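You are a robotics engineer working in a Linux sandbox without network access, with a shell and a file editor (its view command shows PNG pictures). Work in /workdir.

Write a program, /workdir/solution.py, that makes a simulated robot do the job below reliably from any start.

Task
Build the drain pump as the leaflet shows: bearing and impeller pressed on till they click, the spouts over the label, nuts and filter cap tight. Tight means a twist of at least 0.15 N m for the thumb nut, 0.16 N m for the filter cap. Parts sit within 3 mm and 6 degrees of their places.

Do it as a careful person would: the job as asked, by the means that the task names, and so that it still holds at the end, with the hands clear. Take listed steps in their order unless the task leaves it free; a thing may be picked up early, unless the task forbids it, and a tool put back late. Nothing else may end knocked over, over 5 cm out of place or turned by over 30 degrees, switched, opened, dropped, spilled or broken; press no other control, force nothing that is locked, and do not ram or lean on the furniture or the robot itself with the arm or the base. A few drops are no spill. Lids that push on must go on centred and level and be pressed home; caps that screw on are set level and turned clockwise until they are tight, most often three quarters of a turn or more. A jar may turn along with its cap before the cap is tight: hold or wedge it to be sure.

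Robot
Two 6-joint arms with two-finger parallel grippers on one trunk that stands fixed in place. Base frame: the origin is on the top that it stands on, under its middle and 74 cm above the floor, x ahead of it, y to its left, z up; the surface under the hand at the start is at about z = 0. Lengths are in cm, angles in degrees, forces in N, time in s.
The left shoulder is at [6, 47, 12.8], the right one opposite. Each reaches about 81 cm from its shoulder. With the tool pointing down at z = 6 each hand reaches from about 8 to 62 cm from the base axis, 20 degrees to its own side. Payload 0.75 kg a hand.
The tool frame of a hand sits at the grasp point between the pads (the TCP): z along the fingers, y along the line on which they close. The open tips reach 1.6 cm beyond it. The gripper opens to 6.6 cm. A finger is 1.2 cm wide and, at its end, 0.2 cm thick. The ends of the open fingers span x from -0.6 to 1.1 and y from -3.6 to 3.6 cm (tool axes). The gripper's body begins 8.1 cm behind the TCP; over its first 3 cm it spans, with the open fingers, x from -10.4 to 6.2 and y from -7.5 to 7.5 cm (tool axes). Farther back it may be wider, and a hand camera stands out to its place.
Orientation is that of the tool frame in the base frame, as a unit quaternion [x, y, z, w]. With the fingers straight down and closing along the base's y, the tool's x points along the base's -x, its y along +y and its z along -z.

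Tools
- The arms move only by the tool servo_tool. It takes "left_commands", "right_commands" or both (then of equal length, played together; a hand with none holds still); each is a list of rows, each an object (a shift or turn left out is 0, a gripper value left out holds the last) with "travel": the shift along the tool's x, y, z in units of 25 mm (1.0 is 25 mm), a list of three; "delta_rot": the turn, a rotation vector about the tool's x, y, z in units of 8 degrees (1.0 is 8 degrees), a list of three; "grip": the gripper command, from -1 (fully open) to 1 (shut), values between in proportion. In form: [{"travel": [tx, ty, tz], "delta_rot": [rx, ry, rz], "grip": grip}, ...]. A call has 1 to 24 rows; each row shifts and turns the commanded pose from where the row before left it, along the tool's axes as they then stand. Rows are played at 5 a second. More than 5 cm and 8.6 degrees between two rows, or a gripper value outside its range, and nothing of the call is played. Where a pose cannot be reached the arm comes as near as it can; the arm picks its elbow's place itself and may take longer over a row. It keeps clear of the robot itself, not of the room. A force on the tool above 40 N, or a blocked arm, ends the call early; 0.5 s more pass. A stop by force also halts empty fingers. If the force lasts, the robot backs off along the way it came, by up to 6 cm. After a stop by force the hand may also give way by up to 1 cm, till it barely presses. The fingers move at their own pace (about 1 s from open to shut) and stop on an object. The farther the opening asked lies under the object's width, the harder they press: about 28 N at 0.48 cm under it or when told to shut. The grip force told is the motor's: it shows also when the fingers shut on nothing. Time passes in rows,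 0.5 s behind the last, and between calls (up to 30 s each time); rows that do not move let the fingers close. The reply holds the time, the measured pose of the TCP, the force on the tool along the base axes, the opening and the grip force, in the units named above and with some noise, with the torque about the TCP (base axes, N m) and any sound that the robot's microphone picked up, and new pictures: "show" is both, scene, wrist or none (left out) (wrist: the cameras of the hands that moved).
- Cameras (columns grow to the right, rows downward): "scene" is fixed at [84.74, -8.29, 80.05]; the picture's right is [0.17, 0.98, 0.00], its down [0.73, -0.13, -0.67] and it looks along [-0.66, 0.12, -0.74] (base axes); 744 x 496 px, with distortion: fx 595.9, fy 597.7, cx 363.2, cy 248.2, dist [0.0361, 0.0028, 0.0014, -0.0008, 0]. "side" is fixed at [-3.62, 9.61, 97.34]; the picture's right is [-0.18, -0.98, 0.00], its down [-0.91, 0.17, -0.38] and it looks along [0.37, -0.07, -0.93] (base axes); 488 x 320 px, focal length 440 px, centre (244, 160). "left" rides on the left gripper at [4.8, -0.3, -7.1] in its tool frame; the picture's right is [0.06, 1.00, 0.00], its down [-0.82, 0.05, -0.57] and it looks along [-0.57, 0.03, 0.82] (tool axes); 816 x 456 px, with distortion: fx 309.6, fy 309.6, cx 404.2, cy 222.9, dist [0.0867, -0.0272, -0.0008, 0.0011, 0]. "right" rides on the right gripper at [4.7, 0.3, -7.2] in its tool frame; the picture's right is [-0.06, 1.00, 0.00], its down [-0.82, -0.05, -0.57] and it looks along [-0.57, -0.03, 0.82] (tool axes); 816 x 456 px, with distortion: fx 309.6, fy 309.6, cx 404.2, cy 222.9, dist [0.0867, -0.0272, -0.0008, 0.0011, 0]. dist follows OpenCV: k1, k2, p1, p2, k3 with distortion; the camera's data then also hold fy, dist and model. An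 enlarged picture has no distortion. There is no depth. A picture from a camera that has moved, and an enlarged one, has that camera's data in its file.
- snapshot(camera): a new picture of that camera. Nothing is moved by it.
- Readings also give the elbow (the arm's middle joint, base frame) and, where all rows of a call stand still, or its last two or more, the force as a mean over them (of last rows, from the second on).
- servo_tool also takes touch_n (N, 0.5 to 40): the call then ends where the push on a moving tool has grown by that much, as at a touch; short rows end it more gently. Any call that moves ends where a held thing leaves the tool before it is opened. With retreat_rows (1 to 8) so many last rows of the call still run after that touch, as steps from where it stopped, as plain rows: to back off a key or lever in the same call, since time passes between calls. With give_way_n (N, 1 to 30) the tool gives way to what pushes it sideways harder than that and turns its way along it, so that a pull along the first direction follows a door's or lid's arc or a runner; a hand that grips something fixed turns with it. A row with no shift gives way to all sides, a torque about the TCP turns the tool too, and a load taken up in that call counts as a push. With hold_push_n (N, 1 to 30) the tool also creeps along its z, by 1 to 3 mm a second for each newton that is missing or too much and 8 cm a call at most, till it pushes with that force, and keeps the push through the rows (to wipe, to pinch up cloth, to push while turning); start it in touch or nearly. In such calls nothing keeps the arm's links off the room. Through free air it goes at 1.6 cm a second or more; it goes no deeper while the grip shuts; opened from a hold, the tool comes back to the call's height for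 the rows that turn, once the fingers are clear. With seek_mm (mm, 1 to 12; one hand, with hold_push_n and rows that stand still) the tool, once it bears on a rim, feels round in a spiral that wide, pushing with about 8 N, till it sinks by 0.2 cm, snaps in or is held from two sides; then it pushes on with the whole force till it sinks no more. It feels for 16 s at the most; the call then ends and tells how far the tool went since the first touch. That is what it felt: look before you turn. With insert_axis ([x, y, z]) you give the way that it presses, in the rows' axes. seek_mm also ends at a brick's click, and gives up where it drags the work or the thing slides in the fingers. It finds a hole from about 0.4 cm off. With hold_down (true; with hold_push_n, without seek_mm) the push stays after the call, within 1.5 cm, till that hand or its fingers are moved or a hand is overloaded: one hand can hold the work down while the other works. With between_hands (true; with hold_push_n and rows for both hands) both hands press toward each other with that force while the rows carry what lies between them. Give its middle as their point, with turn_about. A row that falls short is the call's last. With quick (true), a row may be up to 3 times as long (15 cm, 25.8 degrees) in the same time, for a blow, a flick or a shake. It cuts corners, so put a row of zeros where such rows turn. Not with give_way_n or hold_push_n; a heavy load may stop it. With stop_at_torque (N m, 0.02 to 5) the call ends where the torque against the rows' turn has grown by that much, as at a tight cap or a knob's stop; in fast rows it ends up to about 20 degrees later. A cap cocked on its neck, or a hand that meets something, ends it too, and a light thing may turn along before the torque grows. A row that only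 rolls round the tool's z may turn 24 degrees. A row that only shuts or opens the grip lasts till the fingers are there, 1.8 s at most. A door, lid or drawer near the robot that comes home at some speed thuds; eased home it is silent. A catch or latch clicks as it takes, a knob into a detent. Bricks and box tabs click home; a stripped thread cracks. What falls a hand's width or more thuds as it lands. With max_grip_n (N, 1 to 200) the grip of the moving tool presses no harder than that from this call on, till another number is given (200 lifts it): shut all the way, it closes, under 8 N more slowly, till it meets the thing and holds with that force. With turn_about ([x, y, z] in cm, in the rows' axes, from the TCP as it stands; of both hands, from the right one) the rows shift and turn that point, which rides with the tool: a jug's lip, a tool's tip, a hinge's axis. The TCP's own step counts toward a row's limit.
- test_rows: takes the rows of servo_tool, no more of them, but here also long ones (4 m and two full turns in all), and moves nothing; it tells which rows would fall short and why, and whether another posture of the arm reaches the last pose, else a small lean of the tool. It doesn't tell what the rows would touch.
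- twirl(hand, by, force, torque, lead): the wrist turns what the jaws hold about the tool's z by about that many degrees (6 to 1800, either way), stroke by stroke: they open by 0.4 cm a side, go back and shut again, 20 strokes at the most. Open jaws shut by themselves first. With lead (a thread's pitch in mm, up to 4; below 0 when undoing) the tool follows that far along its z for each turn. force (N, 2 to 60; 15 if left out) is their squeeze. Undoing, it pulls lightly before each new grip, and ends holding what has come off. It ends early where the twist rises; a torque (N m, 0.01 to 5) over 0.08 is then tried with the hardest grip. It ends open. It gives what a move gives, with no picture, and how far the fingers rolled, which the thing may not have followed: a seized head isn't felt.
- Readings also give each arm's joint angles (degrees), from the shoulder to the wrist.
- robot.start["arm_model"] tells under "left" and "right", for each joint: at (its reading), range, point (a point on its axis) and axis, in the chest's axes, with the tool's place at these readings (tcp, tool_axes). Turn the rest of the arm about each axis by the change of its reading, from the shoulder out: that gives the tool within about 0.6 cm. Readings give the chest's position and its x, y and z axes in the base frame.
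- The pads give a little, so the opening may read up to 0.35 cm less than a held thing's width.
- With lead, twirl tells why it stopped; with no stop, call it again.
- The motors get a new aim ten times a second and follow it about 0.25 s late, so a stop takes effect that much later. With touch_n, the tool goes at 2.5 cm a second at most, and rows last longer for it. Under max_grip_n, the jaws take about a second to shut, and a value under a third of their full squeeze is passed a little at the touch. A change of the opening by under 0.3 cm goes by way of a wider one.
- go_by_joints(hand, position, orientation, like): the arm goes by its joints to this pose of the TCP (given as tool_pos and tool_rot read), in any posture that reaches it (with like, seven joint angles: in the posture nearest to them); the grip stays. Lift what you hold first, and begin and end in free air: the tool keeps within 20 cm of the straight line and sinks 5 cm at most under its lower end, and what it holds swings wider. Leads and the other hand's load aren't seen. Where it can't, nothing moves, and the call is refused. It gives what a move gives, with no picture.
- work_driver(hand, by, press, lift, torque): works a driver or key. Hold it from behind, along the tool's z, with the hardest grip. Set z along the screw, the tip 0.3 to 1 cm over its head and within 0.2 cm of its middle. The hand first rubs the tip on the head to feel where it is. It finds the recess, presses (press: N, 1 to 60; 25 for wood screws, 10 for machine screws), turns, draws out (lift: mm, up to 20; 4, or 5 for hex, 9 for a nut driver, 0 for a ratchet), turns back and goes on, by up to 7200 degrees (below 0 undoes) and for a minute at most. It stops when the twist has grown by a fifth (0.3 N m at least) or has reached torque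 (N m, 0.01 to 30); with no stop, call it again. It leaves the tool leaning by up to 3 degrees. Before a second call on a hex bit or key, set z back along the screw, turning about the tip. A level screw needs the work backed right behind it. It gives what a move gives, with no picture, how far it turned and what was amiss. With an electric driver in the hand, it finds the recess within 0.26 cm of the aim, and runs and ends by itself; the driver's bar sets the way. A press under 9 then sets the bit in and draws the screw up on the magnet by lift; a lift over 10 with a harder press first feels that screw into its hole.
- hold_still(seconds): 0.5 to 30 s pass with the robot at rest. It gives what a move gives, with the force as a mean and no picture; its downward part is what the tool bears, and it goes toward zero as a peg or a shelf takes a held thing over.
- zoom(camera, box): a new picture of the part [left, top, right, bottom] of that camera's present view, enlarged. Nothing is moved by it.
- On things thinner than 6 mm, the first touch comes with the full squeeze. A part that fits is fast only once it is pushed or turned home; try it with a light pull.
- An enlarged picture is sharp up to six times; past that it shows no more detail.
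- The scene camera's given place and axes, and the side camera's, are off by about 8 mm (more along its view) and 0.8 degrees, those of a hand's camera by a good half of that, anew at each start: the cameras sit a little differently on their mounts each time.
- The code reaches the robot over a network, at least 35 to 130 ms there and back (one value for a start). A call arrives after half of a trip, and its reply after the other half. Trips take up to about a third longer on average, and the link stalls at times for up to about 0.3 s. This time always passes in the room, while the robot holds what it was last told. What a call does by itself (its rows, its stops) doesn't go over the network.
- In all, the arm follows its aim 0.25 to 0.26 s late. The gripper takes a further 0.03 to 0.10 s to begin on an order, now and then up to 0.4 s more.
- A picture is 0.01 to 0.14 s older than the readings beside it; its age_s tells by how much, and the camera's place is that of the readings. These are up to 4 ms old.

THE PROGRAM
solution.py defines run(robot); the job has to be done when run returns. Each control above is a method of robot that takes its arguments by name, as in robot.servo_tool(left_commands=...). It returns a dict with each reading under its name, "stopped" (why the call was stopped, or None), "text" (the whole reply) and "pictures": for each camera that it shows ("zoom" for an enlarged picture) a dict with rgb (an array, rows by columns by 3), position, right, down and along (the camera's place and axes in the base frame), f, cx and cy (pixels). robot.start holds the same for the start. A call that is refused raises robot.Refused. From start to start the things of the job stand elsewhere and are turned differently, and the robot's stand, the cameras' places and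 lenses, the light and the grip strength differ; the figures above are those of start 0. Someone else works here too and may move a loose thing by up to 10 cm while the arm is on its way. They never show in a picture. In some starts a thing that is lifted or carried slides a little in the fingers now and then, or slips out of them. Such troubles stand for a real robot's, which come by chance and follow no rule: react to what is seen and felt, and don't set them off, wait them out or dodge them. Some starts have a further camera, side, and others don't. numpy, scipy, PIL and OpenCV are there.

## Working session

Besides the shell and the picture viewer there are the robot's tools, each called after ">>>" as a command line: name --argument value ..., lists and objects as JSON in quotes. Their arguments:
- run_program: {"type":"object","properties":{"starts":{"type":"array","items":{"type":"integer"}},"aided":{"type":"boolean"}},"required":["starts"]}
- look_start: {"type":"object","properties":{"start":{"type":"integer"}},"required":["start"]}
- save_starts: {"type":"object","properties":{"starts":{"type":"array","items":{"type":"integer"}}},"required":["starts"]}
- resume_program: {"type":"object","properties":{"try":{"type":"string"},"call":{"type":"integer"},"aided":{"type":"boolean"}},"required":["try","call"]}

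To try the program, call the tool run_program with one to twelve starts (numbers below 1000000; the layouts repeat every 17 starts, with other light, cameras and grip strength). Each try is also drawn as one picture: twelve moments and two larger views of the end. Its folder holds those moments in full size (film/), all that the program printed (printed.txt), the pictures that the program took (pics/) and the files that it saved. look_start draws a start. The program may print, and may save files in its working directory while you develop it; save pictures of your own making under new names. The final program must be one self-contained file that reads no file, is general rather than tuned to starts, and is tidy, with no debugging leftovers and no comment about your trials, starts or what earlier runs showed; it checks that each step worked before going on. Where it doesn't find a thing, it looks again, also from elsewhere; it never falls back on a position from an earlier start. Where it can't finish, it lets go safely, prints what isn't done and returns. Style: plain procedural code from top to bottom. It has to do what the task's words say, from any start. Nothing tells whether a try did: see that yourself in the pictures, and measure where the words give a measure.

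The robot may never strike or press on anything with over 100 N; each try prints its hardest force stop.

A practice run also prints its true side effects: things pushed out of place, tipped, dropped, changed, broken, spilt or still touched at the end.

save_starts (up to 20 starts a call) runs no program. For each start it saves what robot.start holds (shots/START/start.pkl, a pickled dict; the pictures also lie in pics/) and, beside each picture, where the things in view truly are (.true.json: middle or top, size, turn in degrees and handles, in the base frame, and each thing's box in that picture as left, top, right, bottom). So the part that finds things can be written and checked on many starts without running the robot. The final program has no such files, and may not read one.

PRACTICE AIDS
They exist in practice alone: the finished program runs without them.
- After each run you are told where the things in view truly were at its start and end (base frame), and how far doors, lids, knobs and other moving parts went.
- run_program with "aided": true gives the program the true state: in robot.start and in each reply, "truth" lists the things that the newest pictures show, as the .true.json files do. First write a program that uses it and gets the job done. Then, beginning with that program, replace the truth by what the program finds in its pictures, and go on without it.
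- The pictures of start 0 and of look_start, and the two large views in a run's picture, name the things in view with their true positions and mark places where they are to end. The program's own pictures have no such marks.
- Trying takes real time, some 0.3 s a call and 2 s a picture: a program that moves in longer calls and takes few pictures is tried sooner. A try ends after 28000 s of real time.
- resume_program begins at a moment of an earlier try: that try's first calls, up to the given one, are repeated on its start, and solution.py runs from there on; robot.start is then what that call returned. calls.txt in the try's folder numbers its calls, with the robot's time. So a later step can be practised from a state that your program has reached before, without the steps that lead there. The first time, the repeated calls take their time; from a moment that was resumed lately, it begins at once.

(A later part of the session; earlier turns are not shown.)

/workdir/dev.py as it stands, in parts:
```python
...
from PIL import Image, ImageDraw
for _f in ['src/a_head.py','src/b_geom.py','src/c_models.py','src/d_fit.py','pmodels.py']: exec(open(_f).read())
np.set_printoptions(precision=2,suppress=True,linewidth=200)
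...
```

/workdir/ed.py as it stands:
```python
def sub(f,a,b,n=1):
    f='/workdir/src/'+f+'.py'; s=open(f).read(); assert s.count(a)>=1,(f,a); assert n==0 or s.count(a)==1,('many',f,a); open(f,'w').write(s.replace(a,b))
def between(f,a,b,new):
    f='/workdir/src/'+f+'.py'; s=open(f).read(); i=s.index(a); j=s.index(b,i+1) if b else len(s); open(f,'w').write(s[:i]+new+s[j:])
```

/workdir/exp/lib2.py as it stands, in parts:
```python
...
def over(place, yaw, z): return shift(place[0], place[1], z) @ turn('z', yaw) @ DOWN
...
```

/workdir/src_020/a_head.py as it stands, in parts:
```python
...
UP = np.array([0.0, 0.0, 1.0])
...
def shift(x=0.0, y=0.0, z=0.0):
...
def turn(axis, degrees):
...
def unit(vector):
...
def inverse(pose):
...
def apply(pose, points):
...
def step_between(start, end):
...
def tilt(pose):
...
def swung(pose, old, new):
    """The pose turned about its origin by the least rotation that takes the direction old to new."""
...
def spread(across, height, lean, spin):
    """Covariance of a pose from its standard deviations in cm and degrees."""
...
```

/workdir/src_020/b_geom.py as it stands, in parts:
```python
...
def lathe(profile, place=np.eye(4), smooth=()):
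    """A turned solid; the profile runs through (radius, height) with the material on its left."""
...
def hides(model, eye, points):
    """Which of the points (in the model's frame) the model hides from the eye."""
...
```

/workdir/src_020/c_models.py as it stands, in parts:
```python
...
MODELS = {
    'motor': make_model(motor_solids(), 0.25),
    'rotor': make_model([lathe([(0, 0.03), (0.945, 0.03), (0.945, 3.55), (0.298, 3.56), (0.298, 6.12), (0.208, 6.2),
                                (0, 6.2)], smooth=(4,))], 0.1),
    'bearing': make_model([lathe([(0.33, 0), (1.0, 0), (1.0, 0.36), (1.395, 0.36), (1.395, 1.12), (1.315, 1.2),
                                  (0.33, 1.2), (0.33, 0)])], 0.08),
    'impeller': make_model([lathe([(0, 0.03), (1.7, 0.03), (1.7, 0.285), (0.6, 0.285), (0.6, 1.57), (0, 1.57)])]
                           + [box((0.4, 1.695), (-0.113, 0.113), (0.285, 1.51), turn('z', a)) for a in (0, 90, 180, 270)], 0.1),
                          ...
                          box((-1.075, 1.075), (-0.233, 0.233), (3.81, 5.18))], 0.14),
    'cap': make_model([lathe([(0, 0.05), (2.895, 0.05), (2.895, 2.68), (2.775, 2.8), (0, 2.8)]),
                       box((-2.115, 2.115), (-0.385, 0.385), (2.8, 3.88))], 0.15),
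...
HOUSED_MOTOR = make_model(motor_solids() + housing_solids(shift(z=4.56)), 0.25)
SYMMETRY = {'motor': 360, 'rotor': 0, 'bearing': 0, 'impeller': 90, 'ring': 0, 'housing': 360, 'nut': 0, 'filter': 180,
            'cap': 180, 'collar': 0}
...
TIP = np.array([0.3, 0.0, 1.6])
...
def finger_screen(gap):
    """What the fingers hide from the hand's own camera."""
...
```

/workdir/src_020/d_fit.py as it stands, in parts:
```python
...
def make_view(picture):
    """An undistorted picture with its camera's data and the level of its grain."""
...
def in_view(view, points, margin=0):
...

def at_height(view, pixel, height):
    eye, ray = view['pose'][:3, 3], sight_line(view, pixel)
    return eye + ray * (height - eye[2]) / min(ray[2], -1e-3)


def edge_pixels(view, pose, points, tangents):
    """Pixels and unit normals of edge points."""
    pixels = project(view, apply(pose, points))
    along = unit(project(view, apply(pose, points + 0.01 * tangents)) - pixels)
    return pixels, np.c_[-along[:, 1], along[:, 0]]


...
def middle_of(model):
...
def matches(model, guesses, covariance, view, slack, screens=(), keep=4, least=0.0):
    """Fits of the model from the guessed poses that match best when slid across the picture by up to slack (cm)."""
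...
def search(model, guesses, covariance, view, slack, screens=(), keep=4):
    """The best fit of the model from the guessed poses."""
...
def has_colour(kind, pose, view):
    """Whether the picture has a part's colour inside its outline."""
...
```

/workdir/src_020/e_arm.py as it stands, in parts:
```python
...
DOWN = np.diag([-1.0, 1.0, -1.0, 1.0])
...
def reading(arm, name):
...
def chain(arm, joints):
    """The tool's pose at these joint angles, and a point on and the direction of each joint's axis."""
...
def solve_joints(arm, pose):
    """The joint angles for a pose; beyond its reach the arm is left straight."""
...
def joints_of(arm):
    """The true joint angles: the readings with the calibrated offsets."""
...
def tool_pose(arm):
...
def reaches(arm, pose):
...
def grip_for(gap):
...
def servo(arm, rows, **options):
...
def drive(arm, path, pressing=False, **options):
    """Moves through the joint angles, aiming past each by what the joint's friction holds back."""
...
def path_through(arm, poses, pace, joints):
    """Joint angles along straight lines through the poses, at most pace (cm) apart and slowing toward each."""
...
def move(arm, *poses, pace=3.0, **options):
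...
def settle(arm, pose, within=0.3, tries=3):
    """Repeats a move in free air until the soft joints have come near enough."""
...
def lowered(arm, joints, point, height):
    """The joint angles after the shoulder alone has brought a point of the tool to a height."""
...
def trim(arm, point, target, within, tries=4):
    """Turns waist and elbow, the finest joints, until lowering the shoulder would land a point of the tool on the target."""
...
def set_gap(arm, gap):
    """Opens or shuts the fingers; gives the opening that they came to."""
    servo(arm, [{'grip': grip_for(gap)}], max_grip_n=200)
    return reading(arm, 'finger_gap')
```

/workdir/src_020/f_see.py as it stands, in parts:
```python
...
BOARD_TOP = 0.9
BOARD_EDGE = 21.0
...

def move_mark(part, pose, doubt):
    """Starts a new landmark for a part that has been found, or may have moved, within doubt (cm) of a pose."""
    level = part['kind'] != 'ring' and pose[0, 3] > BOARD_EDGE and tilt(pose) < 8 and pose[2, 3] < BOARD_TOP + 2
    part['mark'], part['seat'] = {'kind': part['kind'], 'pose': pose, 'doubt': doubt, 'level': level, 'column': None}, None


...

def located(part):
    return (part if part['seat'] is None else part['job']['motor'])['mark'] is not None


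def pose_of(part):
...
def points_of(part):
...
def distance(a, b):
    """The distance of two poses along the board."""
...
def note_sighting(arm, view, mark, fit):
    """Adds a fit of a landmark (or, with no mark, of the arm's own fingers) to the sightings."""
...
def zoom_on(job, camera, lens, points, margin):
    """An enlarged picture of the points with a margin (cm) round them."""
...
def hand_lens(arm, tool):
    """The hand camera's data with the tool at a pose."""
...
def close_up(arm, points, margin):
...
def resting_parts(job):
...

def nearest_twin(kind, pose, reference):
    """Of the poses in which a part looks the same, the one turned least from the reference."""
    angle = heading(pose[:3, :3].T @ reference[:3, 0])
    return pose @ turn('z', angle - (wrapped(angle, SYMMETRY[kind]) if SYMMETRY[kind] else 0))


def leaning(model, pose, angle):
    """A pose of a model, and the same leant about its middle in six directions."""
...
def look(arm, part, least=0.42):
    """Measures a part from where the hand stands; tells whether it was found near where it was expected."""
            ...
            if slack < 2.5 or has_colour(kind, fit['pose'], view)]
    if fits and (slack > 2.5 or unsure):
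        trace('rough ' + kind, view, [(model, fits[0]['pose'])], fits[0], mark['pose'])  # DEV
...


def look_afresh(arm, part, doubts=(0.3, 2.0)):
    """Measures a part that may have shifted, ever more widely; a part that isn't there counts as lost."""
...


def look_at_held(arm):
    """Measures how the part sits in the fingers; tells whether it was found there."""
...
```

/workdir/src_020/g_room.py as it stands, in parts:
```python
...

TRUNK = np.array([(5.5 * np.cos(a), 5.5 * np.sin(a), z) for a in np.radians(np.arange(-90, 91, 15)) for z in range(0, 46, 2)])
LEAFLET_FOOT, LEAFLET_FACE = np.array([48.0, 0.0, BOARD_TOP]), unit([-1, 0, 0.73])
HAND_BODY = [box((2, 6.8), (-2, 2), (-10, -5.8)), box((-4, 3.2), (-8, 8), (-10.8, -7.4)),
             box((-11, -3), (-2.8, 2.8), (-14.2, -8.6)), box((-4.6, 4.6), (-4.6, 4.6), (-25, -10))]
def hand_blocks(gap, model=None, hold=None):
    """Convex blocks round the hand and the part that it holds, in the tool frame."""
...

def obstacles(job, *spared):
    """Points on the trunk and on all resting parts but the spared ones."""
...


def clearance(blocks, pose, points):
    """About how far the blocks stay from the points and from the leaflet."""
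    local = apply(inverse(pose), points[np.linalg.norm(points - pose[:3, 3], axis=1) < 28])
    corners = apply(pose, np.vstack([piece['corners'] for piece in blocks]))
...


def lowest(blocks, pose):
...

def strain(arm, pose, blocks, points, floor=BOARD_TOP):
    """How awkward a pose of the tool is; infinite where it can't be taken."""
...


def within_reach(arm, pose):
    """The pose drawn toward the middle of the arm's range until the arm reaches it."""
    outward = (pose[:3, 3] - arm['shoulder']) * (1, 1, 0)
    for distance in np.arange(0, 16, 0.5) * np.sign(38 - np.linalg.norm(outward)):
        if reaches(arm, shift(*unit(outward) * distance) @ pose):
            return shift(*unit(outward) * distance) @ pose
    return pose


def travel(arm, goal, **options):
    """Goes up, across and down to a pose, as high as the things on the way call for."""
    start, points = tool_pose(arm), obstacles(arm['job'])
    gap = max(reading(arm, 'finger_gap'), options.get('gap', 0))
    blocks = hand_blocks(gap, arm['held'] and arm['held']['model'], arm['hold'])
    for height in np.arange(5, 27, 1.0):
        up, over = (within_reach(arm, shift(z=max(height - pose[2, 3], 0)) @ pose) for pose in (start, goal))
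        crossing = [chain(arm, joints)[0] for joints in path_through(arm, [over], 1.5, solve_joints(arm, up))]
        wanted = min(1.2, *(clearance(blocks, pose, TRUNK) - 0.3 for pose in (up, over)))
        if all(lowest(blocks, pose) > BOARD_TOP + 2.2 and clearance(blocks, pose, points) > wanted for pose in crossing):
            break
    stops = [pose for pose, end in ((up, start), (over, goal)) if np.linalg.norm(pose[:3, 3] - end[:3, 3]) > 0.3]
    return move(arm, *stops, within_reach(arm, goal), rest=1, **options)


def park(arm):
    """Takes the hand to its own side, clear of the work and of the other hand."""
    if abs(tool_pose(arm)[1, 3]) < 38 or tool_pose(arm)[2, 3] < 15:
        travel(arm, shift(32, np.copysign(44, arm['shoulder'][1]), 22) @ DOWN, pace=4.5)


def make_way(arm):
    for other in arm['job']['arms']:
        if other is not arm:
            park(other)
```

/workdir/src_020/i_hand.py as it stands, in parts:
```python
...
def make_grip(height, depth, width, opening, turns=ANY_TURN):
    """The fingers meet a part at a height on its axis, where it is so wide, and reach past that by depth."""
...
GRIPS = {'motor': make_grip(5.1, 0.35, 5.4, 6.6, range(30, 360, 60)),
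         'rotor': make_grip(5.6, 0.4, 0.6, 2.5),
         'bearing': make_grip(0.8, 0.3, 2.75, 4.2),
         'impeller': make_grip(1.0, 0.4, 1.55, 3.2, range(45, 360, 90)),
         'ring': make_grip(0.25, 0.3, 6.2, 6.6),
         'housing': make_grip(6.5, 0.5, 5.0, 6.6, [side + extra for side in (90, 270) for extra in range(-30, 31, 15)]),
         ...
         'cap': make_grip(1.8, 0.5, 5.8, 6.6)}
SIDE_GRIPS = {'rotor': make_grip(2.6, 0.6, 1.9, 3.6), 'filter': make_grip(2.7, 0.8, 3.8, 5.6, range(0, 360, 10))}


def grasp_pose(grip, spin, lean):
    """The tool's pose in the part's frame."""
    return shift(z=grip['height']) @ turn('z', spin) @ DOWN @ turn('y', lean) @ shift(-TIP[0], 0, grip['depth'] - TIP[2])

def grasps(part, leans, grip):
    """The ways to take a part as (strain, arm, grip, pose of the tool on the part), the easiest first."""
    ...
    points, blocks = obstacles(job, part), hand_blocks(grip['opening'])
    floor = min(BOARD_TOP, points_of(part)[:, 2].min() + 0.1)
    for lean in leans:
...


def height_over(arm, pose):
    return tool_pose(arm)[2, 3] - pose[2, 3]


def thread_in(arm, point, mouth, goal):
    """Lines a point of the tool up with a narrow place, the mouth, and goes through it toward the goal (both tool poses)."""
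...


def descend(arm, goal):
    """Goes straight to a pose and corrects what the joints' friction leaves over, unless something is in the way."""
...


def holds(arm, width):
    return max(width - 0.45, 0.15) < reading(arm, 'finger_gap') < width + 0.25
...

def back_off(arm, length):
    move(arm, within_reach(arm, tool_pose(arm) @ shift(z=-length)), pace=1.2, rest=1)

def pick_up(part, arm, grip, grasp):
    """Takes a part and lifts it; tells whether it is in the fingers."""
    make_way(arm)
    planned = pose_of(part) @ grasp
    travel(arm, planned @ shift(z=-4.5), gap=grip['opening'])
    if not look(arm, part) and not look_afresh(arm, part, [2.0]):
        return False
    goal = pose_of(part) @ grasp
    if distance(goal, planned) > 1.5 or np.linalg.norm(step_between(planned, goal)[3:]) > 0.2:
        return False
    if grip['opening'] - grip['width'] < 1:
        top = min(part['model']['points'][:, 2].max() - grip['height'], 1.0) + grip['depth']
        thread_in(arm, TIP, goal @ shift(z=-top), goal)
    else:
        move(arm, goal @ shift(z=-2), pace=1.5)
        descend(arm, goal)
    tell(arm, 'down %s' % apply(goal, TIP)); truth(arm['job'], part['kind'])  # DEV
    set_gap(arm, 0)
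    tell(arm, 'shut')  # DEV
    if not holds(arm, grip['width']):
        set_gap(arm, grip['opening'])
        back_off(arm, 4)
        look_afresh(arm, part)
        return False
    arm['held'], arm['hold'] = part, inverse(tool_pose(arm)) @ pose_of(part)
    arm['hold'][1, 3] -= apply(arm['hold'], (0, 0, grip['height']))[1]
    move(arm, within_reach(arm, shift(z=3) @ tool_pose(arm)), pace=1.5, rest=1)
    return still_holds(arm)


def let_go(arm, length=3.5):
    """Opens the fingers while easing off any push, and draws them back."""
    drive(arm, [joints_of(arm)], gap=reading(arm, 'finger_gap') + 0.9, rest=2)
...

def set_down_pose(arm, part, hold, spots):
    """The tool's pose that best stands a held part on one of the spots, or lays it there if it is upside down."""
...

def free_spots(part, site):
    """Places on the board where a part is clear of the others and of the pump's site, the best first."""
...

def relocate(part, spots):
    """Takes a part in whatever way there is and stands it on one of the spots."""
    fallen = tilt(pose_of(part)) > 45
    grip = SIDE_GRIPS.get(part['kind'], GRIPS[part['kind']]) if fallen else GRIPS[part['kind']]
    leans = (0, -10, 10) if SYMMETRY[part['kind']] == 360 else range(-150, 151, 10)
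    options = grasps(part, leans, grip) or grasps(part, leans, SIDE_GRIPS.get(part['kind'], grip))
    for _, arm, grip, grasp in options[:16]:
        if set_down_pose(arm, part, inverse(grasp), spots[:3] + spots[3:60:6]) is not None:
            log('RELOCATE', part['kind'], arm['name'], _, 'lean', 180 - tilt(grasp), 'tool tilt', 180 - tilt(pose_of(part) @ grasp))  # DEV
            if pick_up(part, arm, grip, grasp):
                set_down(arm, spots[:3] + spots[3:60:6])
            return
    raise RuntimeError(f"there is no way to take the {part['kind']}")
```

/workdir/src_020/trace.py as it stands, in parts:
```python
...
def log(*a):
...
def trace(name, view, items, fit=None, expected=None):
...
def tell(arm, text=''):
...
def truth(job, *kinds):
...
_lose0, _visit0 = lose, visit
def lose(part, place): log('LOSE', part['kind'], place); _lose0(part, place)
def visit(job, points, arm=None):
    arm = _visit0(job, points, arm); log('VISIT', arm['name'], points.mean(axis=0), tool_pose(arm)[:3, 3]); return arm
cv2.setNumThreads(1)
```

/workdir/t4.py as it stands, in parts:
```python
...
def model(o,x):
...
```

```bash
cd /workdir && python ins.py 020 | cut -c1-130 | awk '{k=$1; c[k]++; if (k=="bearing"||k=="impeller"||$0~/ S /||c[k]<=3) print}'
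```

```text
rotor l 0@94 trim  0.04 -0.04 ent -1.03 ( 0.11  0.01) dax 0.1 P 0.06 (0.18)
rotor l 12@96 trim  0.07  0.00 ent -0.87 (-0.04 -0.03) dax 0.4 P 0.13 (0.08)
rotor r 13@120 trim  0.08  0.20 ent -1.32 (-0.04  0.04) dax 0.7 P -0.02 (0.02)
rotor l 16@111 trim  0.05 -0.17 ent 0.03 ( 0.08 -0.28) dax 1.1 S -0.49 (0.14) P -0.34 (0.10)
rotor l 2@89 trim  0.14 -0.11 ent 0.13 ( 0.13 -0.21) dax 1.3 S -2.23 (0.16) P -0.12 (0.08)
rotor l 5@115 trim  0.01 -0.07 ent 0.00 ( 0.23 -0.28) dax 0.6 S -0.37 (1.02)
rotor l 5@124 trim  0.00 -0.15 ent -0.44 ( 0.07  0.07) dax 0.7 S -3.99 (0.19) P -0.01 (0.26)
bearing l 0@113 trim  0.06 -0.08 ent 0.00 ( 0.27 -0.28) dax 1.5 S -0.60 (0.42) P 0.96 (0.77) P 0.73 (0.84) P 0.68 (0.86) snap P 0.
bearing l 12@126 trim -0.04 -0.03 ent 0.01 (-0.03 -0.32) dax 1.7 S -0.60 (0.31) P 1.58 (0.50) snap P -0.04 (0.21)
bearing l 13@143 trim  0.04 -0.06 ent 0.06 ( 0.07 -0.27) dax 1.9 S -0.55 (0.53) P 0.45 (1.01) P 0.41 (1.13) P 0.41 (1.13) P 1.16 (
bearing r 14@133 trim -0.01  0.00 ent -0.65 (-0.01  0.07) dax 0.5 snap P 0.01 (0.06)
bearing r 16@131 trim  0.05  0.06 ent -1.44 ( 0.01  0.00) dax 0.0 snap P 0.10 (0.04)
bearing l 2@107 trim  0.08 -0.03 ent -0.96 (-0.07 -0.04) dax 0.5 snap P -0.03 (0.10)
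bearing l 3@117 trim -0.01  0.02 ent -0.83 (-0.04  0.08) dax 0.4 P 0.20 (0.16) snap P 0.07 (0.14) pop snap P -0.01 (0.09)
bearing l 6@231 trim -0.03 -0.05 ent 0.08 ( 0.11 -0.36) dax 1.5 S -1.16 (0.09) P 0.06 (0.05) P 0.06 (0.05) P 0.06 (0.06) snap P 0.
bearing l 7@101 trim -0.01 -0.10 ent -1.16 (-0.03  0.03) dax 0.2 snap P 0.02 (0.10)
bearing l 8@129 trim  0.15 -0.11 ent -1.53 (-0.04  0.07) dax 0.5 snap P 0.07 (0.06)
bearing l 9@298 trim -0.08  0.00 ent -0.99 ( 0.01 -0.06) dax 0.4 snap P 0.03 (0.30)
impeller l 0@140 trim  0.02 -0.03 ent -0.88 ( 0.01 -0.08) dax 0.7 snap P -0.06 (0.09)
impeller l 12@155 trim  0.06 -0.08 ent 0.00 ( 0.10 -0.39) dax 1.2 snap S -1.31 (0.30) P -0.02 (0.30)
impeller l 14@150 trim  0.04 -0.02 ent -1.00 ( 0.03 -0.06) dax 0.7 snap P 0.03 (0.16)
impeller l 16@149 trim  0.07 -0.10 ent -1.14 (-0.01  0.02) dax 0.1 snap P 0.04 (0.02)
impeller l 2@145 trim -0.04 -0.05 ent -1.22 (-0.03 -0.01) dax 0.4 snap P 0.01 (0.10)
impeller l 3@145 trim  0.06 -0.04 ent -0.16 (-0.01 -0.08) dax 0.8 snap S -1.31 (0.03) P -0.02 (0.02)
impeller l 6@289 trim  0.04 -0.03 ent 0.00 ( 0.16 -0.28) dax 1.5 snap S -1.26 (0.22) P 0.04 (0.18)
impeller l 7@119 trim  0.03 -0.10 ent -0.91 ( 0.03 -0.04) dax 0.5 snap P -0.04 (0.12)
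impeller l 8@148 trim -0.03 -0.03 ent -0.96 ( 0.00  0.00) dax 0.7 snap P -0.09 (0.09)
impeller r 9@331 trim  0.06  0.01 ent -1.13 ( 0.18 -0.12) dax 0.7 snap P -0.01 (0.19)
ring l 0@158 trim -0.01 -0.02 ent -0.85 ( 0.01  0.03) dax 0.7 P -0.04 (0.03)
ring l 12@176 trim  0.02 -0.06 ent -0.36 ( 0.02 -0.12) dax 0.2 S -0.74 (0.29) P -0.04 (0.27)
ring l 14@168 trim  0.08 -0.04 ent -0.80 ( 0.04 -0.04) dax 0.4 P 0.03 (0.06)
ring l 2@169 trim  0.04 -0.12 ent -0.21 (-0.02 -0.19) dax 0.8 S -0.80 (0.14) P -0.01 (0.15)
ring l 3@164 trim  0.00 -0.07 ent -0.40 (-0.13 -0.03) dax 0.7 S -0.76 (0.45) P 0.06 (0.44)
housing r 0@177 trim  0.04  0.00 ent -1.05 (-0.02  0.07) dax 0.1 P -0.04 (0.12)
housing r 12@197 trim  0.07  0.10 ent -1.50 (-0.14 -0.04) dax 1.0 P -0.07 (0.02)
housing r 14@199 trim  0.04 -0.02 ent -1.07 (-0.04 -0.01) dax 0.5 P -0.06 (0.02)
housing r 16@195 trim  0.25  0.06 ent 0.71 ( 0.32  0.22) dax 1.7 S -1.08 (0.47) P 0.46 (0.35)
housing r 8@189 trim -0.02  0.05 ent 0.11 ( 0.07  0.41) dax 1.7 S -1.64 (0.27) P -0.01 (0.31)
nut r 0@194 trim  0.03 -0.02 ent -0.61 ( 0.01 -0.04) dax 0.5 P -0.03 (0.09)
nut r 0@288 trim -0.01 -0.01 ent -0.66 ( 0.06 -0.03) dax 0.8 P 0.01 (0.07)
nut r 0@383 trim  0.01  0.05 ent 0.05 ( 0.01  0.11) dax 1.4 S -0.60 (0.10) P 0.07 (0.11)
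nut r 14@216 trim  0.05 -0.03 ent 0.04 ( 0.11  0.18) dax 1.5 S -0.68 (0.17) P -0.01 (0.17)
nut l 3@466 trim -0.03  0.02 ent -0.04 (-0.03 -0.08) dax 0.7 S -0.64 (0.11) P 0.04 (0.11)
nut r 6@344 trim -0.01 -0.03 ent -0.08 ( 0.01  0.08) dax 1.2 S -0.65 (0.02) P 0.02 (0.03)
nut r 6@483 trim  0.06  0.05 ent -0.13 ( 0.08 -0.02) dax 0.4 S -0.65 (0.05) P 0.02 (0.06)
nut r 7@405 trim -0.03  0.03 ent 0.08 ( 0.05  0.25) dax 1.2 S -0.60 (0.08) P 0.08 (0.08)
nut r 8@372 trim  0.06  0.05 ent -0.02 ( 0.01  0.02) dax 0.1 S -0.57 (0.05) P 0.09 (0.05)
nut r 9@391 trim -0.02  0.05 ent -0.07 ( 0.14  0.08) dax 1.1 S -0.66 (0.17) P 0.02 (0.18)
filter l 0@508 trim -0.03 -0.04 ent -1.11 (-0.02  0.01) dax 0.5 P -0.04 (0.04)
filter l 12@557 trim -0.03 -0.03 ent -0.99 ( 0.04  0.07) dax 0.3 P -0.01 (0.17)
filter l 14@541 trim  0.04 -0.07 ent -1.07 ( 0.00  0.00) dax 0.8 P 0.03 (0.09)
cap r 0@528 trim  0.03 -0.02 ent -0.41 ( 0.04 -0.01) dax 0.0 P -0.06 (0.06)
cap r 12@575 trim  0.08  0.01 ent -0.40 ( 0.06 -0.02) dax 0.5 P -0.05 (0.06)
cap r 14@560 trim  0.01 -0.07 ent -0.41 (-0.06  0.05) dax 0.1 P -0.06 (0.07)
```

```bash
cd /workdir && for k in rotor bearing impeller ring housing filter; do echo -n "$k: "; grep -h "fitted $k" runs/020_*/log.txt | sed 's/.*s=\([0-9.]*\) n=\([0-9]*\).*/\1\/\2/' | tr '\n' ' '; echo; done; for k in nut cap; do echo -n "$k: "; grep -h -B1 "MISFIT $k\|FASTENED $k" runs/020_*/log.txt | grep fitted | sed 's/.*s=\([0-9.]*\) n=\([0-9]*\).*/\1/' | sort | tr '\n' ' '; echo; done
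```

```text
rotor: 0.82/65 0.79/65 0.70/117 0.68/119 0.92/63 0.71/128 0.63/120 0.75/98 0.78/63 0.65/128 0.84/63 0.37/89 0.32/93 0.72/105 
bearing: 0.80/291 0.82/264 0.79/293 0.81/281 0.20/307 0.23/304 0.22/310 0.22/310 0.24/283 0.24/266 0.21/309 0.22/310 0.23/299 0.25/289 0.22/305 0.23/297 0.91/293 0.91/293 0.85/291 0.82/293 0.83/289 0.70/295 0.76/290 0.83/293 0.85/294 0.84/296 
impeller: 0.76/403 0.81/416 0.82/416 0.85/402 0.83/394 0.79/409 0.72/416 0.80/416 0.83/405 0.64/414 
ring: 0.79/169 0.76/151 0.82/176 0.83/168 0.81/177 0.77/177 0.71/178 0.68/178 0.74/176 0.78/147 
housing: 0.77/494 0.72/427 0.80/480 0.83/399 0.77/391 0.79/515 0.79/435 0.74/494 0.79/530 0.79/431 
filter: 0.69/134 0.75/122 0.63/188 0.69/141 0.60/209 0.71/152 0.57/154 0.56/171 0.72/153 
nut: 0.66 0.68 0.69 0.70 0.70 0.71 0.72 0.72 0.72 0.73 0.73 0.73 0.73 0.73 0.73 0.74 0.74 0.74 0.74 0.74 0.75 0.75 0.75 0.75 0.75 0.75 0.76 0.76 0.76 0.76 0.76 0.77 0.77 0.77 0.77 0.77 0.77 0.77 0.78 0.78 0.78 0.78 0.78 0.78 0.79 0.79 0.79 0.79 0.79 0.79 0.79 0.79 0.79 0.79 0.79 0.80 0.80 0.80 0.80 0.80 0.80 0.80 0.80 0.80 0.80 0.81 0.81 0.81 0.81 0.81 0.81 0.81 0.83 0.83 0.83 0.83 0.83 0.84 0.84 0.84 0.84 0.85 0.86 
cap: 0.58 0.60 0.62 0.62 0.62 0.63 0.65 0.65 0.65 0.66 0.66 0.66 0.67 0.68 0.68 0.68 0.69 0.70 0.70 0.70 0.71 0.71 0.71 0.71 0.71 0.71 0.71 0.71 0.75 0.78 
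```

```bash
cd /workdir && cat > /tmp/e1.py <<'EOF'
exec(open('/workdir/ed.py').read())
# models
sub('c_models', "lathe([(0, 0.03), (1.7, 0.03), (1.7, 0.285), (0.6, 0.285), (0.6, 1.57), (0, 1.57)])]", "lathe([(0, 1.2), (0.33, 0.03), (1.7, 0.03), (1.7, 0.285), (0.6, 0.285), (0.6, 1.57), (0, 1.57)])]")
sub('c_models', "lathe([(0, 0.05), (2.895, 0.05), (2.895, 2.68), (2.775, 2.8), (0, 2.8)]),", "lathe([(0, 2.4), (2.58, 0.05), (2.895, 0.05), (2.895, 2.68), (2.775, 2.8), (0, 2.8)]),")
between('d_fit', "def at_height", "def edge_pixels", "")
sub('e_arm', "servo(arm, [{'grip': grip_for(gap)}], max_grip_n=200)", "servo(arm, [{'grip': grip_for(gap)}])")

# seeing
between('f_see', "def lose(", "def located", '''def lose(part, place):
    """Forgets where a part is, but for a place at which to begin the search."""
    part['mark'], part['seat'], part['job']['hint'] = None, None, place[:2]


''')
sub('f_see', '''def nearest_twin(kind, pose, reference):
    """Of the poses in which a part looks the same, the one turned least from the reference."""
''', '''def flipped(model, pose):
    return pose @ shift(*2 * middle_of(model)) @ turn('x', 180)


def nearest_twin(kind, pose, reference):
    """Of the poses in which a part looks the same, the one turned least from the reference."""
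    if kind == 'ring' and tilt(pose) > 90:
        pose = flipped(MODELS[kind], pose)
''')
between('f_see', "    if fits and (slack > 2.5 or unsure):", "def look_afresh", '''    if fits and (slack > 2.5 or unsure or not part['checked']):
        trace('rough ' + kind, view, [(model, fits[0]['pose'])], fits[0], mark['pose'])  # DEV
        view = close_up(arm, apply(fits[0]['pose'], model['points']), 0.8)
        rivals = [fits[0]['pose']] + [flipped(model, fits[0]['pose'])] * (not part['checked'] and SYMMETRY[kind] < 360)
        fits = [search(model, leaning(model, pose, 4)[:7 if unsure else 1], covariance, view, 0.8, screens) for pose in rivals]
        log('   rivals', *[float(fit['score']) for fit in fits])  # DEV
        fits.sort(key=lambda fit: -fit['score'])
    trace(kind, view, [(model, fit['pose']) for fit in fits[:1]], *((fits[0], mark['pose']) if fits else ()))  # DEV
    if not fits or fits[0]['score'] < least or fits[0]['count'] < 60:
        return False
    fit = fits[0] | {'pose': nearest_twin(kind, fits[0]['pose'], mark['pose'])}
    if mark['column'] is None or distance(fit['pose'], mark['pose']) > slack:
        move_mark(part, fit['pose'], 0.3)
    note_sighting(arm, view, part['mark'], fit)
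    return True


''')

# room
sub('g_room', "TRUNK = np.array([(5.5 * np.cos(a), 5.5 * np.sin(a), z) for a in np.radians(np.arange(-90, 91, 15)) for z in range(0, 46, 2)])",
 """TRUNK = np.array([apply(turn('z', angle), (np.interp(z, (6, 8, 11, 13), (5.2, 4.0, 4.0, 2.7)), 0, z))
                  for angle in range(-90, 91, 15) for z in range(0, 46, 2)])
NOTHING = np.zeros((0, 3))""")
between('g_room', "def obstacles", "def clearance", '''def obstacles(job, spared=None):
    """Points on all resting parts but the spared one."""
    return np.vstack([NOTHING] + [points_of(part) for part in resting_parts(job) if part is not spared])


''')
sub('g_room', '''    """About how far the blocks stay from the points and from the leaflet."""
''', '''    """About how far the blocks stay from the points, the trunk and the leaflet."""
    points = np.vstack([TRUNK, points])
''')
sub('g_room', "def strain(arm, pose, blocks, points, floor=BOARD_TOP):", "def strain(arm, pose, blocks=HAND_BODY, points=NOTHING, floor=BOARD_TOP):")
between('g_room', "def within_reach", "def make_way", '''def within_reach(arm, pose):
    """The pose drawn toward the middle of the arm's range until the arm reaches it."""
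    outward = (pose[:3, 3] - arm['shoulder']) * (1, 1, 0)
    for length in np.arange(0, 16, 0.5) * np.sign(38 - np.linalg.norm(outward)):
        if reaches(arm, shift(*unit(outward) * length) @ pose):
            return shift(*unit(outward) * length) @ pose
    return pose


def lift_needed(blocks, pose, points, margin):
    """How far the blocks must be raised from a pose to pass over the points with a margin."""
    local, lift = apply(inverse(pose), points[np.linalg.norm(points - pose[:3, 3], axis=1) < 28]), -np.inf
    for piece in blocks:
        normals, offsets = piece['planes'][:, :3], piece['planes'][:, 3]
        rate = normals @ pose[2, :3] + 1e-9
        crossing = (margin - local @ normals.T - offsets) / rate
        enter, leave = crossing[:, rate < 0].max(axis=1), crossing[:, rate > 0].min(axis=1)
        lift = (-enter[enter < leave]).max(initial=lift)
    return lift


def still_holds(arm):
    """Whether a part is in the fingers; one that has left them counts as lost, and the hand rises clear of it."""
    if arm['held'] and reading(arm, 'finger_gap') < 0.15:
        lose(arm['held'], tool_pose(arm)[:3, 3])
        arm['held'] = None
        move(arm, within_reach(arm, shift(z=5) @ tool_pose(arm)), pace=1.5, rest=1)
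    return bool(arm['held'])


def travel(arm, goal, pace=3.0, **options):
    """Goes to a pose in an arc that is as high as the things on the way call for; a held part is carried low."""
    start, goal, joints, points = tool_pose(arm), within_reach(arm, goal), joints_of(arm), obstacles(arm['job'])
    blocks = hand_blocks(max(reading(arm, 'finger_gap'), options.get('gap', 0)), arm['held'] and arm['held']['model'], arm['hold'])
    fine, coarse = ([start] + [chain(arm, angles)[0] for angles in path_through(arm, [goal], step, joints)] for step in (1.0, pace))
    floor, lower_end = BOARD_TOP + (2.0 if arm['held'] else 5.0), min(start[2, 3], goal[2, 3])
    tops = np.array([start[:3, 3], goal[:3, 3]] + [
        pose[:3, 3] + UP * max(lift_needed(blocks, pose, points, 1.4), floor - lowest(blocks, pose)) for pose in fine])
    arc = []
    for pose in coarse:
        heights = tops[:, 2] - 0.6 * np.maximum(np.linalg.norm(tops[:, :2] - pose[:2, 3], axis=1) - pace, 0)
        arc.append(within_reach(arm, shift(z=heights.max(initial=lower_end if arm['held'] else pose[2, 3]) - pose[2, 3]) @ pose))
    path = path_through(arm, arc[:1], pace, joints) if arc[0][2, 3] > start[2, 3] + 0.3 else []
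    path += [solve_joints(arm, pose) for pose in arc[1:]]
    path += path_through(arm, [goal], pace, path[-1]) if arc[-1][2, 3] > goal[2, 3] + 0.1 else []
    drive(arm, path, rest=1, **options)
    still_holds(arm)


def park(arm):
    """Takes the hand to its own side, clear of the work and of the other hand."""
    for _ in range(2):
        if abs(tool_pose(arm)[1, 3]) < 38 or tool_pose(arm)[2, 3] < 15:
            travel(arm, shift(32, np.copysign(44, arm['shoulder'][1]), 22) @ DOWN, pace=4.5)


''')
EOF
python /tmp/e1.py && grep -n "leaves the tool\|left the tool\|slipp\|LOSE" runs/020_*/log.txt | cut -c1-260 | head -20
```

```text
runs/020_start13/log.txt:147:[179 236s] LOSE bearing [21.43  7.21 18.94]
runs/020_start14/log.txt:94:[104 122s] LOSE bearing [44.55  5.73  0.88]
runs/020_start14/log.txt:653:[612 884s] LOSE motor [24.06  1.57  0.9 ]
runs/020_start16/log.txt:62:[68 69s]    ! servo_tool stopped in row 21 (right hand): the held thing left the tool; the commanded pose is now the measured one []
runs/020_start16/log.txt:63:[68 69s] LOSE motor [22.56  0.71 11.97]
runs/020_start16/log.txt:545:[510 757s]    ! servo_tool stopped in row 11 (left hand): the held thing left the tool; the commanded pose is now the measured one []
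runs/020_start16/log.txt:546:[510 757s] LOSE filter [28.76  2.49 21.29]
runs/020_start2/log.txt:111:[118 150s] LOSE impeller [35.29  8.93  5.64]
runs/020_start2/log.txt:319:[326 451s]    ! servo_tool stopped in row 11 (right hand): the held thing left the tool; the commanded pose is now the measured one []
runs/020_start2/log.txt:320:[326 451s] LOSE nut [ 24.04 -13.19  11.76]
runs/020_start3/log.txt:744:[718 959s] LOSE motor [23.28  0.3   0.9 ]
runs/020_start5/log.txt:114:[134 172s] LOSE bearing [14.7   4.42  0.62]
runs/020_start5/log.txt:121:[149 179s] LOSE bearing [7.55 4.6  0.15]
runs/020_start5/log.txt:189:[229 271s] LOSE bearing [8.87 4.05 0.95]
runs/020_start6/log.txt:41:[57 45s] LOSE impeller [16.62 18.79  0.85]
runs/020_start6/log.txt:58:[74 56s] LOSE nut [26.14 -3.79  0.72]
runs/020_start8/log.txt:61:[76 64s] LOSE nut [16.6  -2.91  1.46]
runs/020_start9/log.txt:61:[65 66s] LOSE nut [19.38  2.27  0.96]
runs/020_start9/log.txt:75:[83 87s] LOSE motor [22.39  0.56  0.9 ]
runs/020_start9/log.txt:102:[123 132s] LOSE motor [23.05 -0.29  0.9 ]
```

```bash
cd /workdir && cat > src/h_find.py <<'EOF'
# ---------------------------------------------------------------- finding the parts

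KIT = ('motor', 'housing', 'cap', 'ring', 'filter', 'impeller', 'bearing', 'collar', 'rotor', 'nut', 'nut', 'nut')
SURE = dict.fromkeys(KIT, 0.55) | {'motor': 0.45, 'housing': 0.5, 'filter': 0.48, 'impeller': 0.48, 'nut': 0.62}


def stances(kind, place, tipped):
    """The poses in which a part may rest at a place: standing, or else leaning on something or fallen over."""
    spins = [turn('z', spin) for spin in range(0, SYMMETRY[kind] or 1, 6 if SYMMETRY[kind] == 360 else 15)]
    if not tipped:
        return [shift(*place) @ shift(z=0.4 * (kind == 'ring')) @ spin for spin in spins]
    if SYMMETRY[kind] == 360:
        return [shift(*place) @ turn('y', -9) @ spin for spin in spins]
    turns = [turn('z', way) @ turn('y', angle) for angle, step in ((20, 45), (40, 30), (62, 24), (90, 20), (180, 360))
             for way in range(0, 360, step)]
    poses = [lean @ spin @ shift(*-middle_of(MODELS[kind])) for lean in turns for spin in spins[::3]]
    return [shift(*place) @ shift(z=-apply(pose, MODELS[kind]['points'])[:, 2].min()) @ pose for pose in poses]


def girth(part):
    return np.hypot(*part['model']['points'][:, :2].T).mean()


def vacant(part, pose):
    """Whether a part could rest at a pose: within the work area, and neither in nor under another part."""
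    middle = apply(pose, middle_of(part['model']))
    for other in resting_parts(part['job']):
        place, above = apply(inverse(pose_of(other)), [middle, middle + 50 * UP])
        near = np.linalg.norm(place - middle_of(other['model'])) < 0.9 * (girth(part) + girth(other))
        if other is not part and (near and other['kind'] != 'motor' or hides(other['model'], above, place[None])[0]):
            return False
    return -5 < middle[0] < 54


def missing(job, kinds=KIT):
    return [part for part in job['parts'] if part['kind'] in kinds and part['mark'] is None and part['seat'] is None]


def adopt_leads(job):
    """Takes each missing part, for the time being, to be at the best lead that there is for its kind."""
    for part in missing(job):
        leads = job['leads'].get(part['kind'], [])
        while leads and not located(part):
            pose, doubt = leads.pop(0)
            if vacant(part, pose):
                move_mark(part, pose, doubt)
                part['checked'] = False


def recognise(job, views, slack, doubt, tippings):
    """Gathers leads to the missing parts within slack (cm) of the places that the (view, place) pairs show."""
    for kind in dict.fromkeys(part['kind'] for part in missing(job)):
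        parts, fits, leads = missing(job, [kind]), [], []
        for view, place in views:
            for tipped in tippings[:1] if kind == 'collar' else tippings:
                covariance = spread(5, 0.5, 10, 10) if tipped else spread(5, 0.3, 2, 5)
                found = matches(parts[0]['model'], stances(kind, place, tipped), covariance, view, slack, (), 3 + 3 * tipped, 0.08)
                fits += [fit | {'view': view} for fit in found if fit['score'] > SURE[kind] - 0.1 and fit['count'] > 100
                         and has_colour(kind, fit['pose'], view) and vacant(parts[0], fit['pose'])]
            if kind != 'nut' and any(fit['score'] > 0.65 for fit in fits):
                break
        for fit in sorted(fits, key=lambda fit: -fit['score']):
            if all(distance(fit['pose'], pose) > 3 * girth(parts[0]) for pose, _ in leads):
                trace('lead ' + kind, fit['view'], [(parts[0]['model'], fit['pose'])], fit)  # DEV
                leads.append((fit['pose'], doubt))
        job['leads'][kind] = leads[:len(parts) + 2]
        adopt_leads(job)


def board_place(x, y):
    """A place on the board, or between its height and the table's where the board may already have ended."""
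    return np.array([x, y, BOARD_TOP if x > BOARD_EDGE else 0.6])


def patch_round(place, half, heights=(-1, 6)):
    return place + [(x, y, z) for x in (-half, 0, half) for y in (-half, 0, half) for z in heights]


def share_seen(arm, tool, points):
    """The share of the points that the hand's camera has in plain view from a pose of the tool."""
    lens = hand_lens(arm, tool)
    eye, middle = lens['pose'][:3, 3], shift(*points.mean(axis=0))
    screens = [(finger_screen(reading(arm, 'finger_gap') if arm['held'] else 6.6), tool)]
    screens += [(arm['held']['model'], tool @ arm['hold'])] if arm['held'] else []
    screens += [(part['model'], pose_of(part)) for part in resting_parts(arm['job'])
                if SYMMETRY[part['kind']] >= 180 and 2.5 < distance(pose_of(part), middle) < 14]
    seen = in_view(lens, points, 8) & (unit(eye - points)[:, 2] > 0.55)
    for screen, place in screens:
        seen &= ~hides(screen, apply(inverse(place), eye), apply(inverse(place), points))
    return seen.mean()


def visit(job, points, arm=None):
    """Takes a hand to a new vantage from which its camera shows the points; gives that arm."""
    middle = points.mean(axis=0)
    arm = arm or min(job['arms'], key=lambda arm: np.linalg.norm(middle - arm['shoulder']) + 12 * bool(arm['held'])
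                     + 0.2 * np.linalg.norm(middle - tool_pose(arm)[:3, 3]))
    make_way(arm)
    blocks, others, start = hand_blocks(6.6, arm['held'] and arm['held']['model'], arm['hold']), obstacles(job), tool_pose(arm)
    poses = [shift(*middle[:2], 17 + 0.3 * middle[2]) @ turn('z', way) @ shift(x=-back) @ DOWN
             for way in range(0, 360, 20) for back in (12, 7)]
    costs = [strain(arm, pose, blocks, others) + distance(pose, start) / 80 + 2 * (distance(pose, start) < 6) for pose in poses]
    best = min(np.argsort(costs)[:12], key=lambda k: costs[k] - 4 * share_seen(arm, poses[k], points))
    if costs[best] < np.inf:
        travel(arm, poses[best], **{} if arm['held'] else {'gap': 6.6})
    return arm


def follow_up(job):
    """Looks closely, from another side, at each part whose place isn't sure yet, and forgets those that aren't there."""
    while part := next((part for part in resting_parts(job) if not part['checked'] and part['kind'] != 'collar'), None):
        arm = visit(job, points_of(part))
        for other in resting_parts(job):
            if other['seat'] is None and share_seen(arm, tool_pose(arm), points_of(other)) > (0.4 if other is part else 0.85):
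                other['checked'] |= look(arm, other, SURE[other['kind']]) and vacant(other, pose_of(other))
        if not part['checked']:
            lose(part, pose_of(part)[:3, 3])
            adopt_leads(job)
    job['leads'] = {}


def scan_scene(job):
    """Looks for the missing parts in enlarged pictures of the fixed camera."""
    places = [board_place(x, y) for y in (0, -20, 20, -40, 40) for x in (38, 18)]
    recognise(job, [(make_view(zoom_on(job, 'scene', job['scene'], patch_round(place, 10), 2)), place) for place in places],
              12, 1.0, [False])
    follow_up(job)


def scan_places(job, places):
    """Looks for the missing parts with a hand's camera, at the first place and at all others in view; gives the rest."""
    arm = visit(job, patch_round(places[0], 5, [1]))
    shown = [k == 0 or share_seen(arm, tool_pose(arm), patch_round(place, 5, [1])) > 0.85 for k, place in enumerate(places)]
    views = [(close_up(arm, patch_round(place, 5), 1.5), place) for place, show in zip(places, shown) if show]
    for view, place in views: trace('cell %d %d %d' % tuple(place), view, [])  # DEV
    recognise(job, views, 6.5, 0.4, [False, True])
    follow_up(job)
    return [place for place, show in zip(places, shown) if not show]


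def sweep(job, hint):
    """Searches for the missing parts from a place outward, until all are found or every place has been seen."""
    places = [board_place(x, y) for x in (13, 23, 33, 43) for y in range(-45, 46, 10)] + [board_place(*hint)]
    if located(job['motor']) and np.linalg.norm(pose_of(job['motor'])[:2, 3] - hint) < 9:
        places.append(apply(pose_of(job['motor']), (0, 0, 8.1 if job['motor']['model'] is HOUSED_MOTOR else 4.6)))
    places.sort(key=lambda place: np.linalg.norm(place[:2] - hint))
    for visits in range(len(places)):
        if visits == 2 and missing(job, GRIPS):
            scan_scene(job)
        if places and missing(job, GRIPS):
            places = scan_places(job, places)


def find(job, wanted):
    """Makes sure of the parts' places, searching for any that was just lost and for the wanted ones."""
    follow_up(job)
    if job['hint'] is not None:
        sweep(job, job['hint'])
    for hint in ((33, 8), (18, -8)):
        if not all(map(located, wanted)):
            sweep(job, np.array(hint))
    job['hint'] = None
    for part in wanted:
        if not located(part):
            raise RuntimeError(f"the {part['kind']} is nowhere to be seen")


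EOF
cat > /tmp/e2.py <<'EOF'
exec(open('/workdir/ed.py').read())
sub('i_hand', "SIDE_GRIPS = {'rotor': make_grip(2.6, 0.6, 1.9, 3.6), 'filter': make_grip(2.7, 0.8, 3.8, 5.6, range(0, 360, 10))}",
"""SIDE_GRIPS = {'rotor': make_grip(2.6, 0.6, 1.9, 3.6),
              'impeller': make_grip(0.3, 0.4, 3.4, 5.0),
              'housing': make_grip(7.0, 0.4, 5.0, 6.6),
              'filter': make_grip(2.7, 0.8, 3.8, 5.6, range(0, 360, 10))}
# The tilts at which a part is put down: standing if the hand can do that, or else on its side or on its head.
RESTING_TILTS = (0, 12, -12, 22, -22, 90, -90, 100, -100, 180)""")
between('i_hand', "    floor = min(BOARD_TOP", "def height_over", '''    floor = points_of(part)[:, 2].min()
    for lean in leans:
        for spin in grip['turns']:
            grasp = grasp_pose(grip, spin, lean)
            pose = pose_of(part) @ grasp
            if tilt(pose) > 125 and abs(pose[2, 1]) < 0.35:
                repeats = sum(distance(pose, other) < 2 and np.linalg.norm(step_between(pose, other)[3:]) < 0.45 for other in job['tried'])
                extra = (lean / 30) ** 2 + ((180 - tilt(pose)) / 30) ** 2 + 4 * abs(pose[2, 1]) + 2 * repeats
                options += [(strain(arm, pose, blocks, points, floor) + extra, arm, grip, grasp) for arm in job['arms']
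                            if reaches(arm, shift(z=2.5) @ pose) and strain(arm, pose @ shift(z=-2.5), blocks, points) < np.inf]
    return sorted((option for option in options if option[0] < np.inf), key=lambda option: option[0])


''')
between('i_hand', "def still_holds", "def back_off", "")
between('i_hand', "def pick_up", "def let_go", '''def pick_up(part, arm, grip, grasp):
    """Takes a part and lifts it; tells whether it is in the fingers."""
    make_way(arm)
    planned = pose_of(part) @ grasp
    part['job']['tried'].append(planned)
    travel(arm, planned @ shift(z=-4.5), gap=grip['opening'])
    if not look(arm, part) and not look_afresh(arm, part, [2.0]):
        return False
    goal = pose_of(part) @ grasp
    if distance(goal, planned) > 1.5 or np.linalg.norm(step_between(planned, goal)[3:]) > 0.2:
        return False
    if grip['opening'] - grip['width'] < 1:
        top = min(part['model']['points'][:, 2].max() - grip['height'], 1.0) + grip['depth']
        thread_in(arm, TIP, goal @ shift(z=-top), goal)
    else:
        move(arm, goal @ shift(z=-2), pace=1.5)
        descend(arm, goal)
    tell(arm, 'down %s' % apply(goal, TIP)); truth(arm['job'], part['kind'])  # DEV
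    if height_over(arm, goal) > 0.8 or not max(grip['width'] - 0.45, 0.15) < set_gap(arm, 0) < grip['width'] + 0.25:
        tell(arm, 'MISSED')  # DEV
        set_gap(arm, grip['opening'])
        back_off(arm, 4)
        suspect(part, pose_of(part))
        return False
    tell(arm, 'shut')  # DEV
    arm['held'], arm['hold'] = part, inverse(tool_pose(arm)) @ pose_of(part)
    arm['hold'][1, 3] -= apply(arm['hold'], (0, 0, grip['height']))[1]
    move(arm, within_reach(arm, shift(z=2.4) @ tool_pose(arm)), pace=1.5, rest=1)
    return still_holds(arm)


''')
between('i_hand', "def holds(", "def back_off", "")
between('i_hand', "def thread_in", "def descend", '''def line_up(arm, point, mouth):
    """Brings a point of the tool just over where it is at the mouth, a pose of the tool; gives that place."""
    move(arm, shift(z=0.6) @ mouth, pace=1.2, rest=1)
    settle(arm, shift(z=0.6) @ mouth)
    trim(arm, point, apply(mouth, point), 0.07)
    tell(arm, 'trimmed %s' % apply(mouth, point))  # DEV
    return apply(mouth, point)


def thread_in(arm, point, mouth, goal):
    """Goes through a narrow place, the mouth, toward the goal (both poses of the tool)."""
    height = line_up(arm, point, mouth)[2]
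    path = [lowered(arm, joints_of(arm), point, height + rise) for rise in (0.2, -0.1, -0.3)]
    drive(arm, path + path_through(arm, [goal], 0.5, path[-1]), rest=1)


def sink(arm, point, height, **options):
    """Lowers a point of the tool to a height by the shoulder alone, so that it doesn't skid if it meets something."""
    joints = joints_of(arm)
    start = apply(chain(arm, joints)[0], point)[2]
    heights = np.linspace(start, height, int(abs(start - height) / 0.4) + 2)[1:]
    drive(arm, [lowered(arm, joints, point, height) for height in heights], rest=1, **options)


''')
between('i_hand', "def set_down_pose", "def free_spots", '''def set_down_pose(arm, part, hold, spots, angles):
    """The tool's pose that best puts a held part on one of the spots, tilted by the first of the angles that allows it."""
    points, blocks = obstacles(arm['job'], part), hand_blocks(GRIPS[part['kind']]['opening'])
    for angle in (angle for angle in angles if tilt(inverse(hold) @ turn('y', angle)) > 115):
        for spot in spots[:3] + spots[3:60:6]:
            poses = []
            for spin in [0] if part['kind'] == 'motor' else range(0, 360, 20):
                pose = spot @ turn('z', spin) @ inverse(hold) @ turn('y', angle)
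                poses.append(shift(z=BOARD_TOP - apply(pose @ hold, part['model']['points'])[:, 2].min()) @ pose)
            costs = [strain(arm, pose, blocks, points) + strain(arm, shift(z=3) @ pose, blocks, points) for pose in poses]
            if min(costs) < np.inf:
                return poses[int(np.argmin(costs))]
    return None


def set_down(arm, spots):
    """Puts the held part down on one of the spots."""
    part = arm['held']
    look_at_held(arm)
    goal = set_down_pose(arm, part, arm['hold'], spots, RESTING_TILTS)
    if goal is None:
        goal = tool_pose(arm)
    travel(arm, shift(z=2.2) @ goal)
    if not still_holds(arm):
        return
    look_at_held(arm)
    bottom = apply(goal @ arm['hold'], part['model']['points'])[:, 2].min()
    goal = shift(z=BOARD_TOP - bottom - 0.1) @ goal
    move(arm, goal, pace=0.8, rest=1)
    if height_over(arm, goal) > 0.3:
        move(arm, goal, rest=1)
    tell(arm, 'set down')  # DEV
    pose = tool_pose(arm) @ arm['hold']
    let_go(arm, 4.5)
    suspect(part, swung(shift(z=BOARD_TOP - pose[2, 3]) @ pose, pose[:3, 2], UP) if tilt(pose) < 45 else pose)


''')
between('i_hand', "def relocate", None, '''def relocate(part, spots):
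    """Takes a part in whatever way there is and puts it on one of the spots, as nearly upright as it can."""
    kind, fallen = part['kind'], tilt(pose_of(part)) > 45
    grips = [GRIPS[kind], SIDE_GRIPS.get(kind, GRIPS[kind])][::-1 if fallen else 1]
    leans = (0, -10, 10) if SYMMETRY[kind] == 360 and not fallen else range(-180, 180, 10)
    options = grasps(part, leans, grips[0]) or grasps(part, leans, grips[1])
    for angle in RESTING_TILTS:
        for _, arm, grip, grasp in options[:16]:
            if set_down_pose(arm, part, inverse(grasp), spots, [angle]) is not None:
                log('RELOCATE', part['kind'], arm['name'], _, 'lean', 180 - tilt(grasp), 'tool tilt', 180 - tilt(pose_of(part) @ grasp), 'to', angle)  # DEV
                if pick_up(part, arm, grip, grasp):
                    set_down(arm, spots)
                return
    raise RuntimeError(f'there is no way to take the {kind}')


''')
sub('f_see', "def lose(", '''def suspect(part, pose, doubt=0.5):
    """Takes a part to be near a pose until a close look has made sure of it."""
    move_mark(part, pose, doubt)
    part['checked'] = False


def lose(''')
sub('h_find', '''                move_mark(part, pose, doubt)
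                part['checked'] = False
''', '''                suspect(part, pose, doubt)
''')
EOF
python /tmp/e2.py
```

```text
(no output)
```

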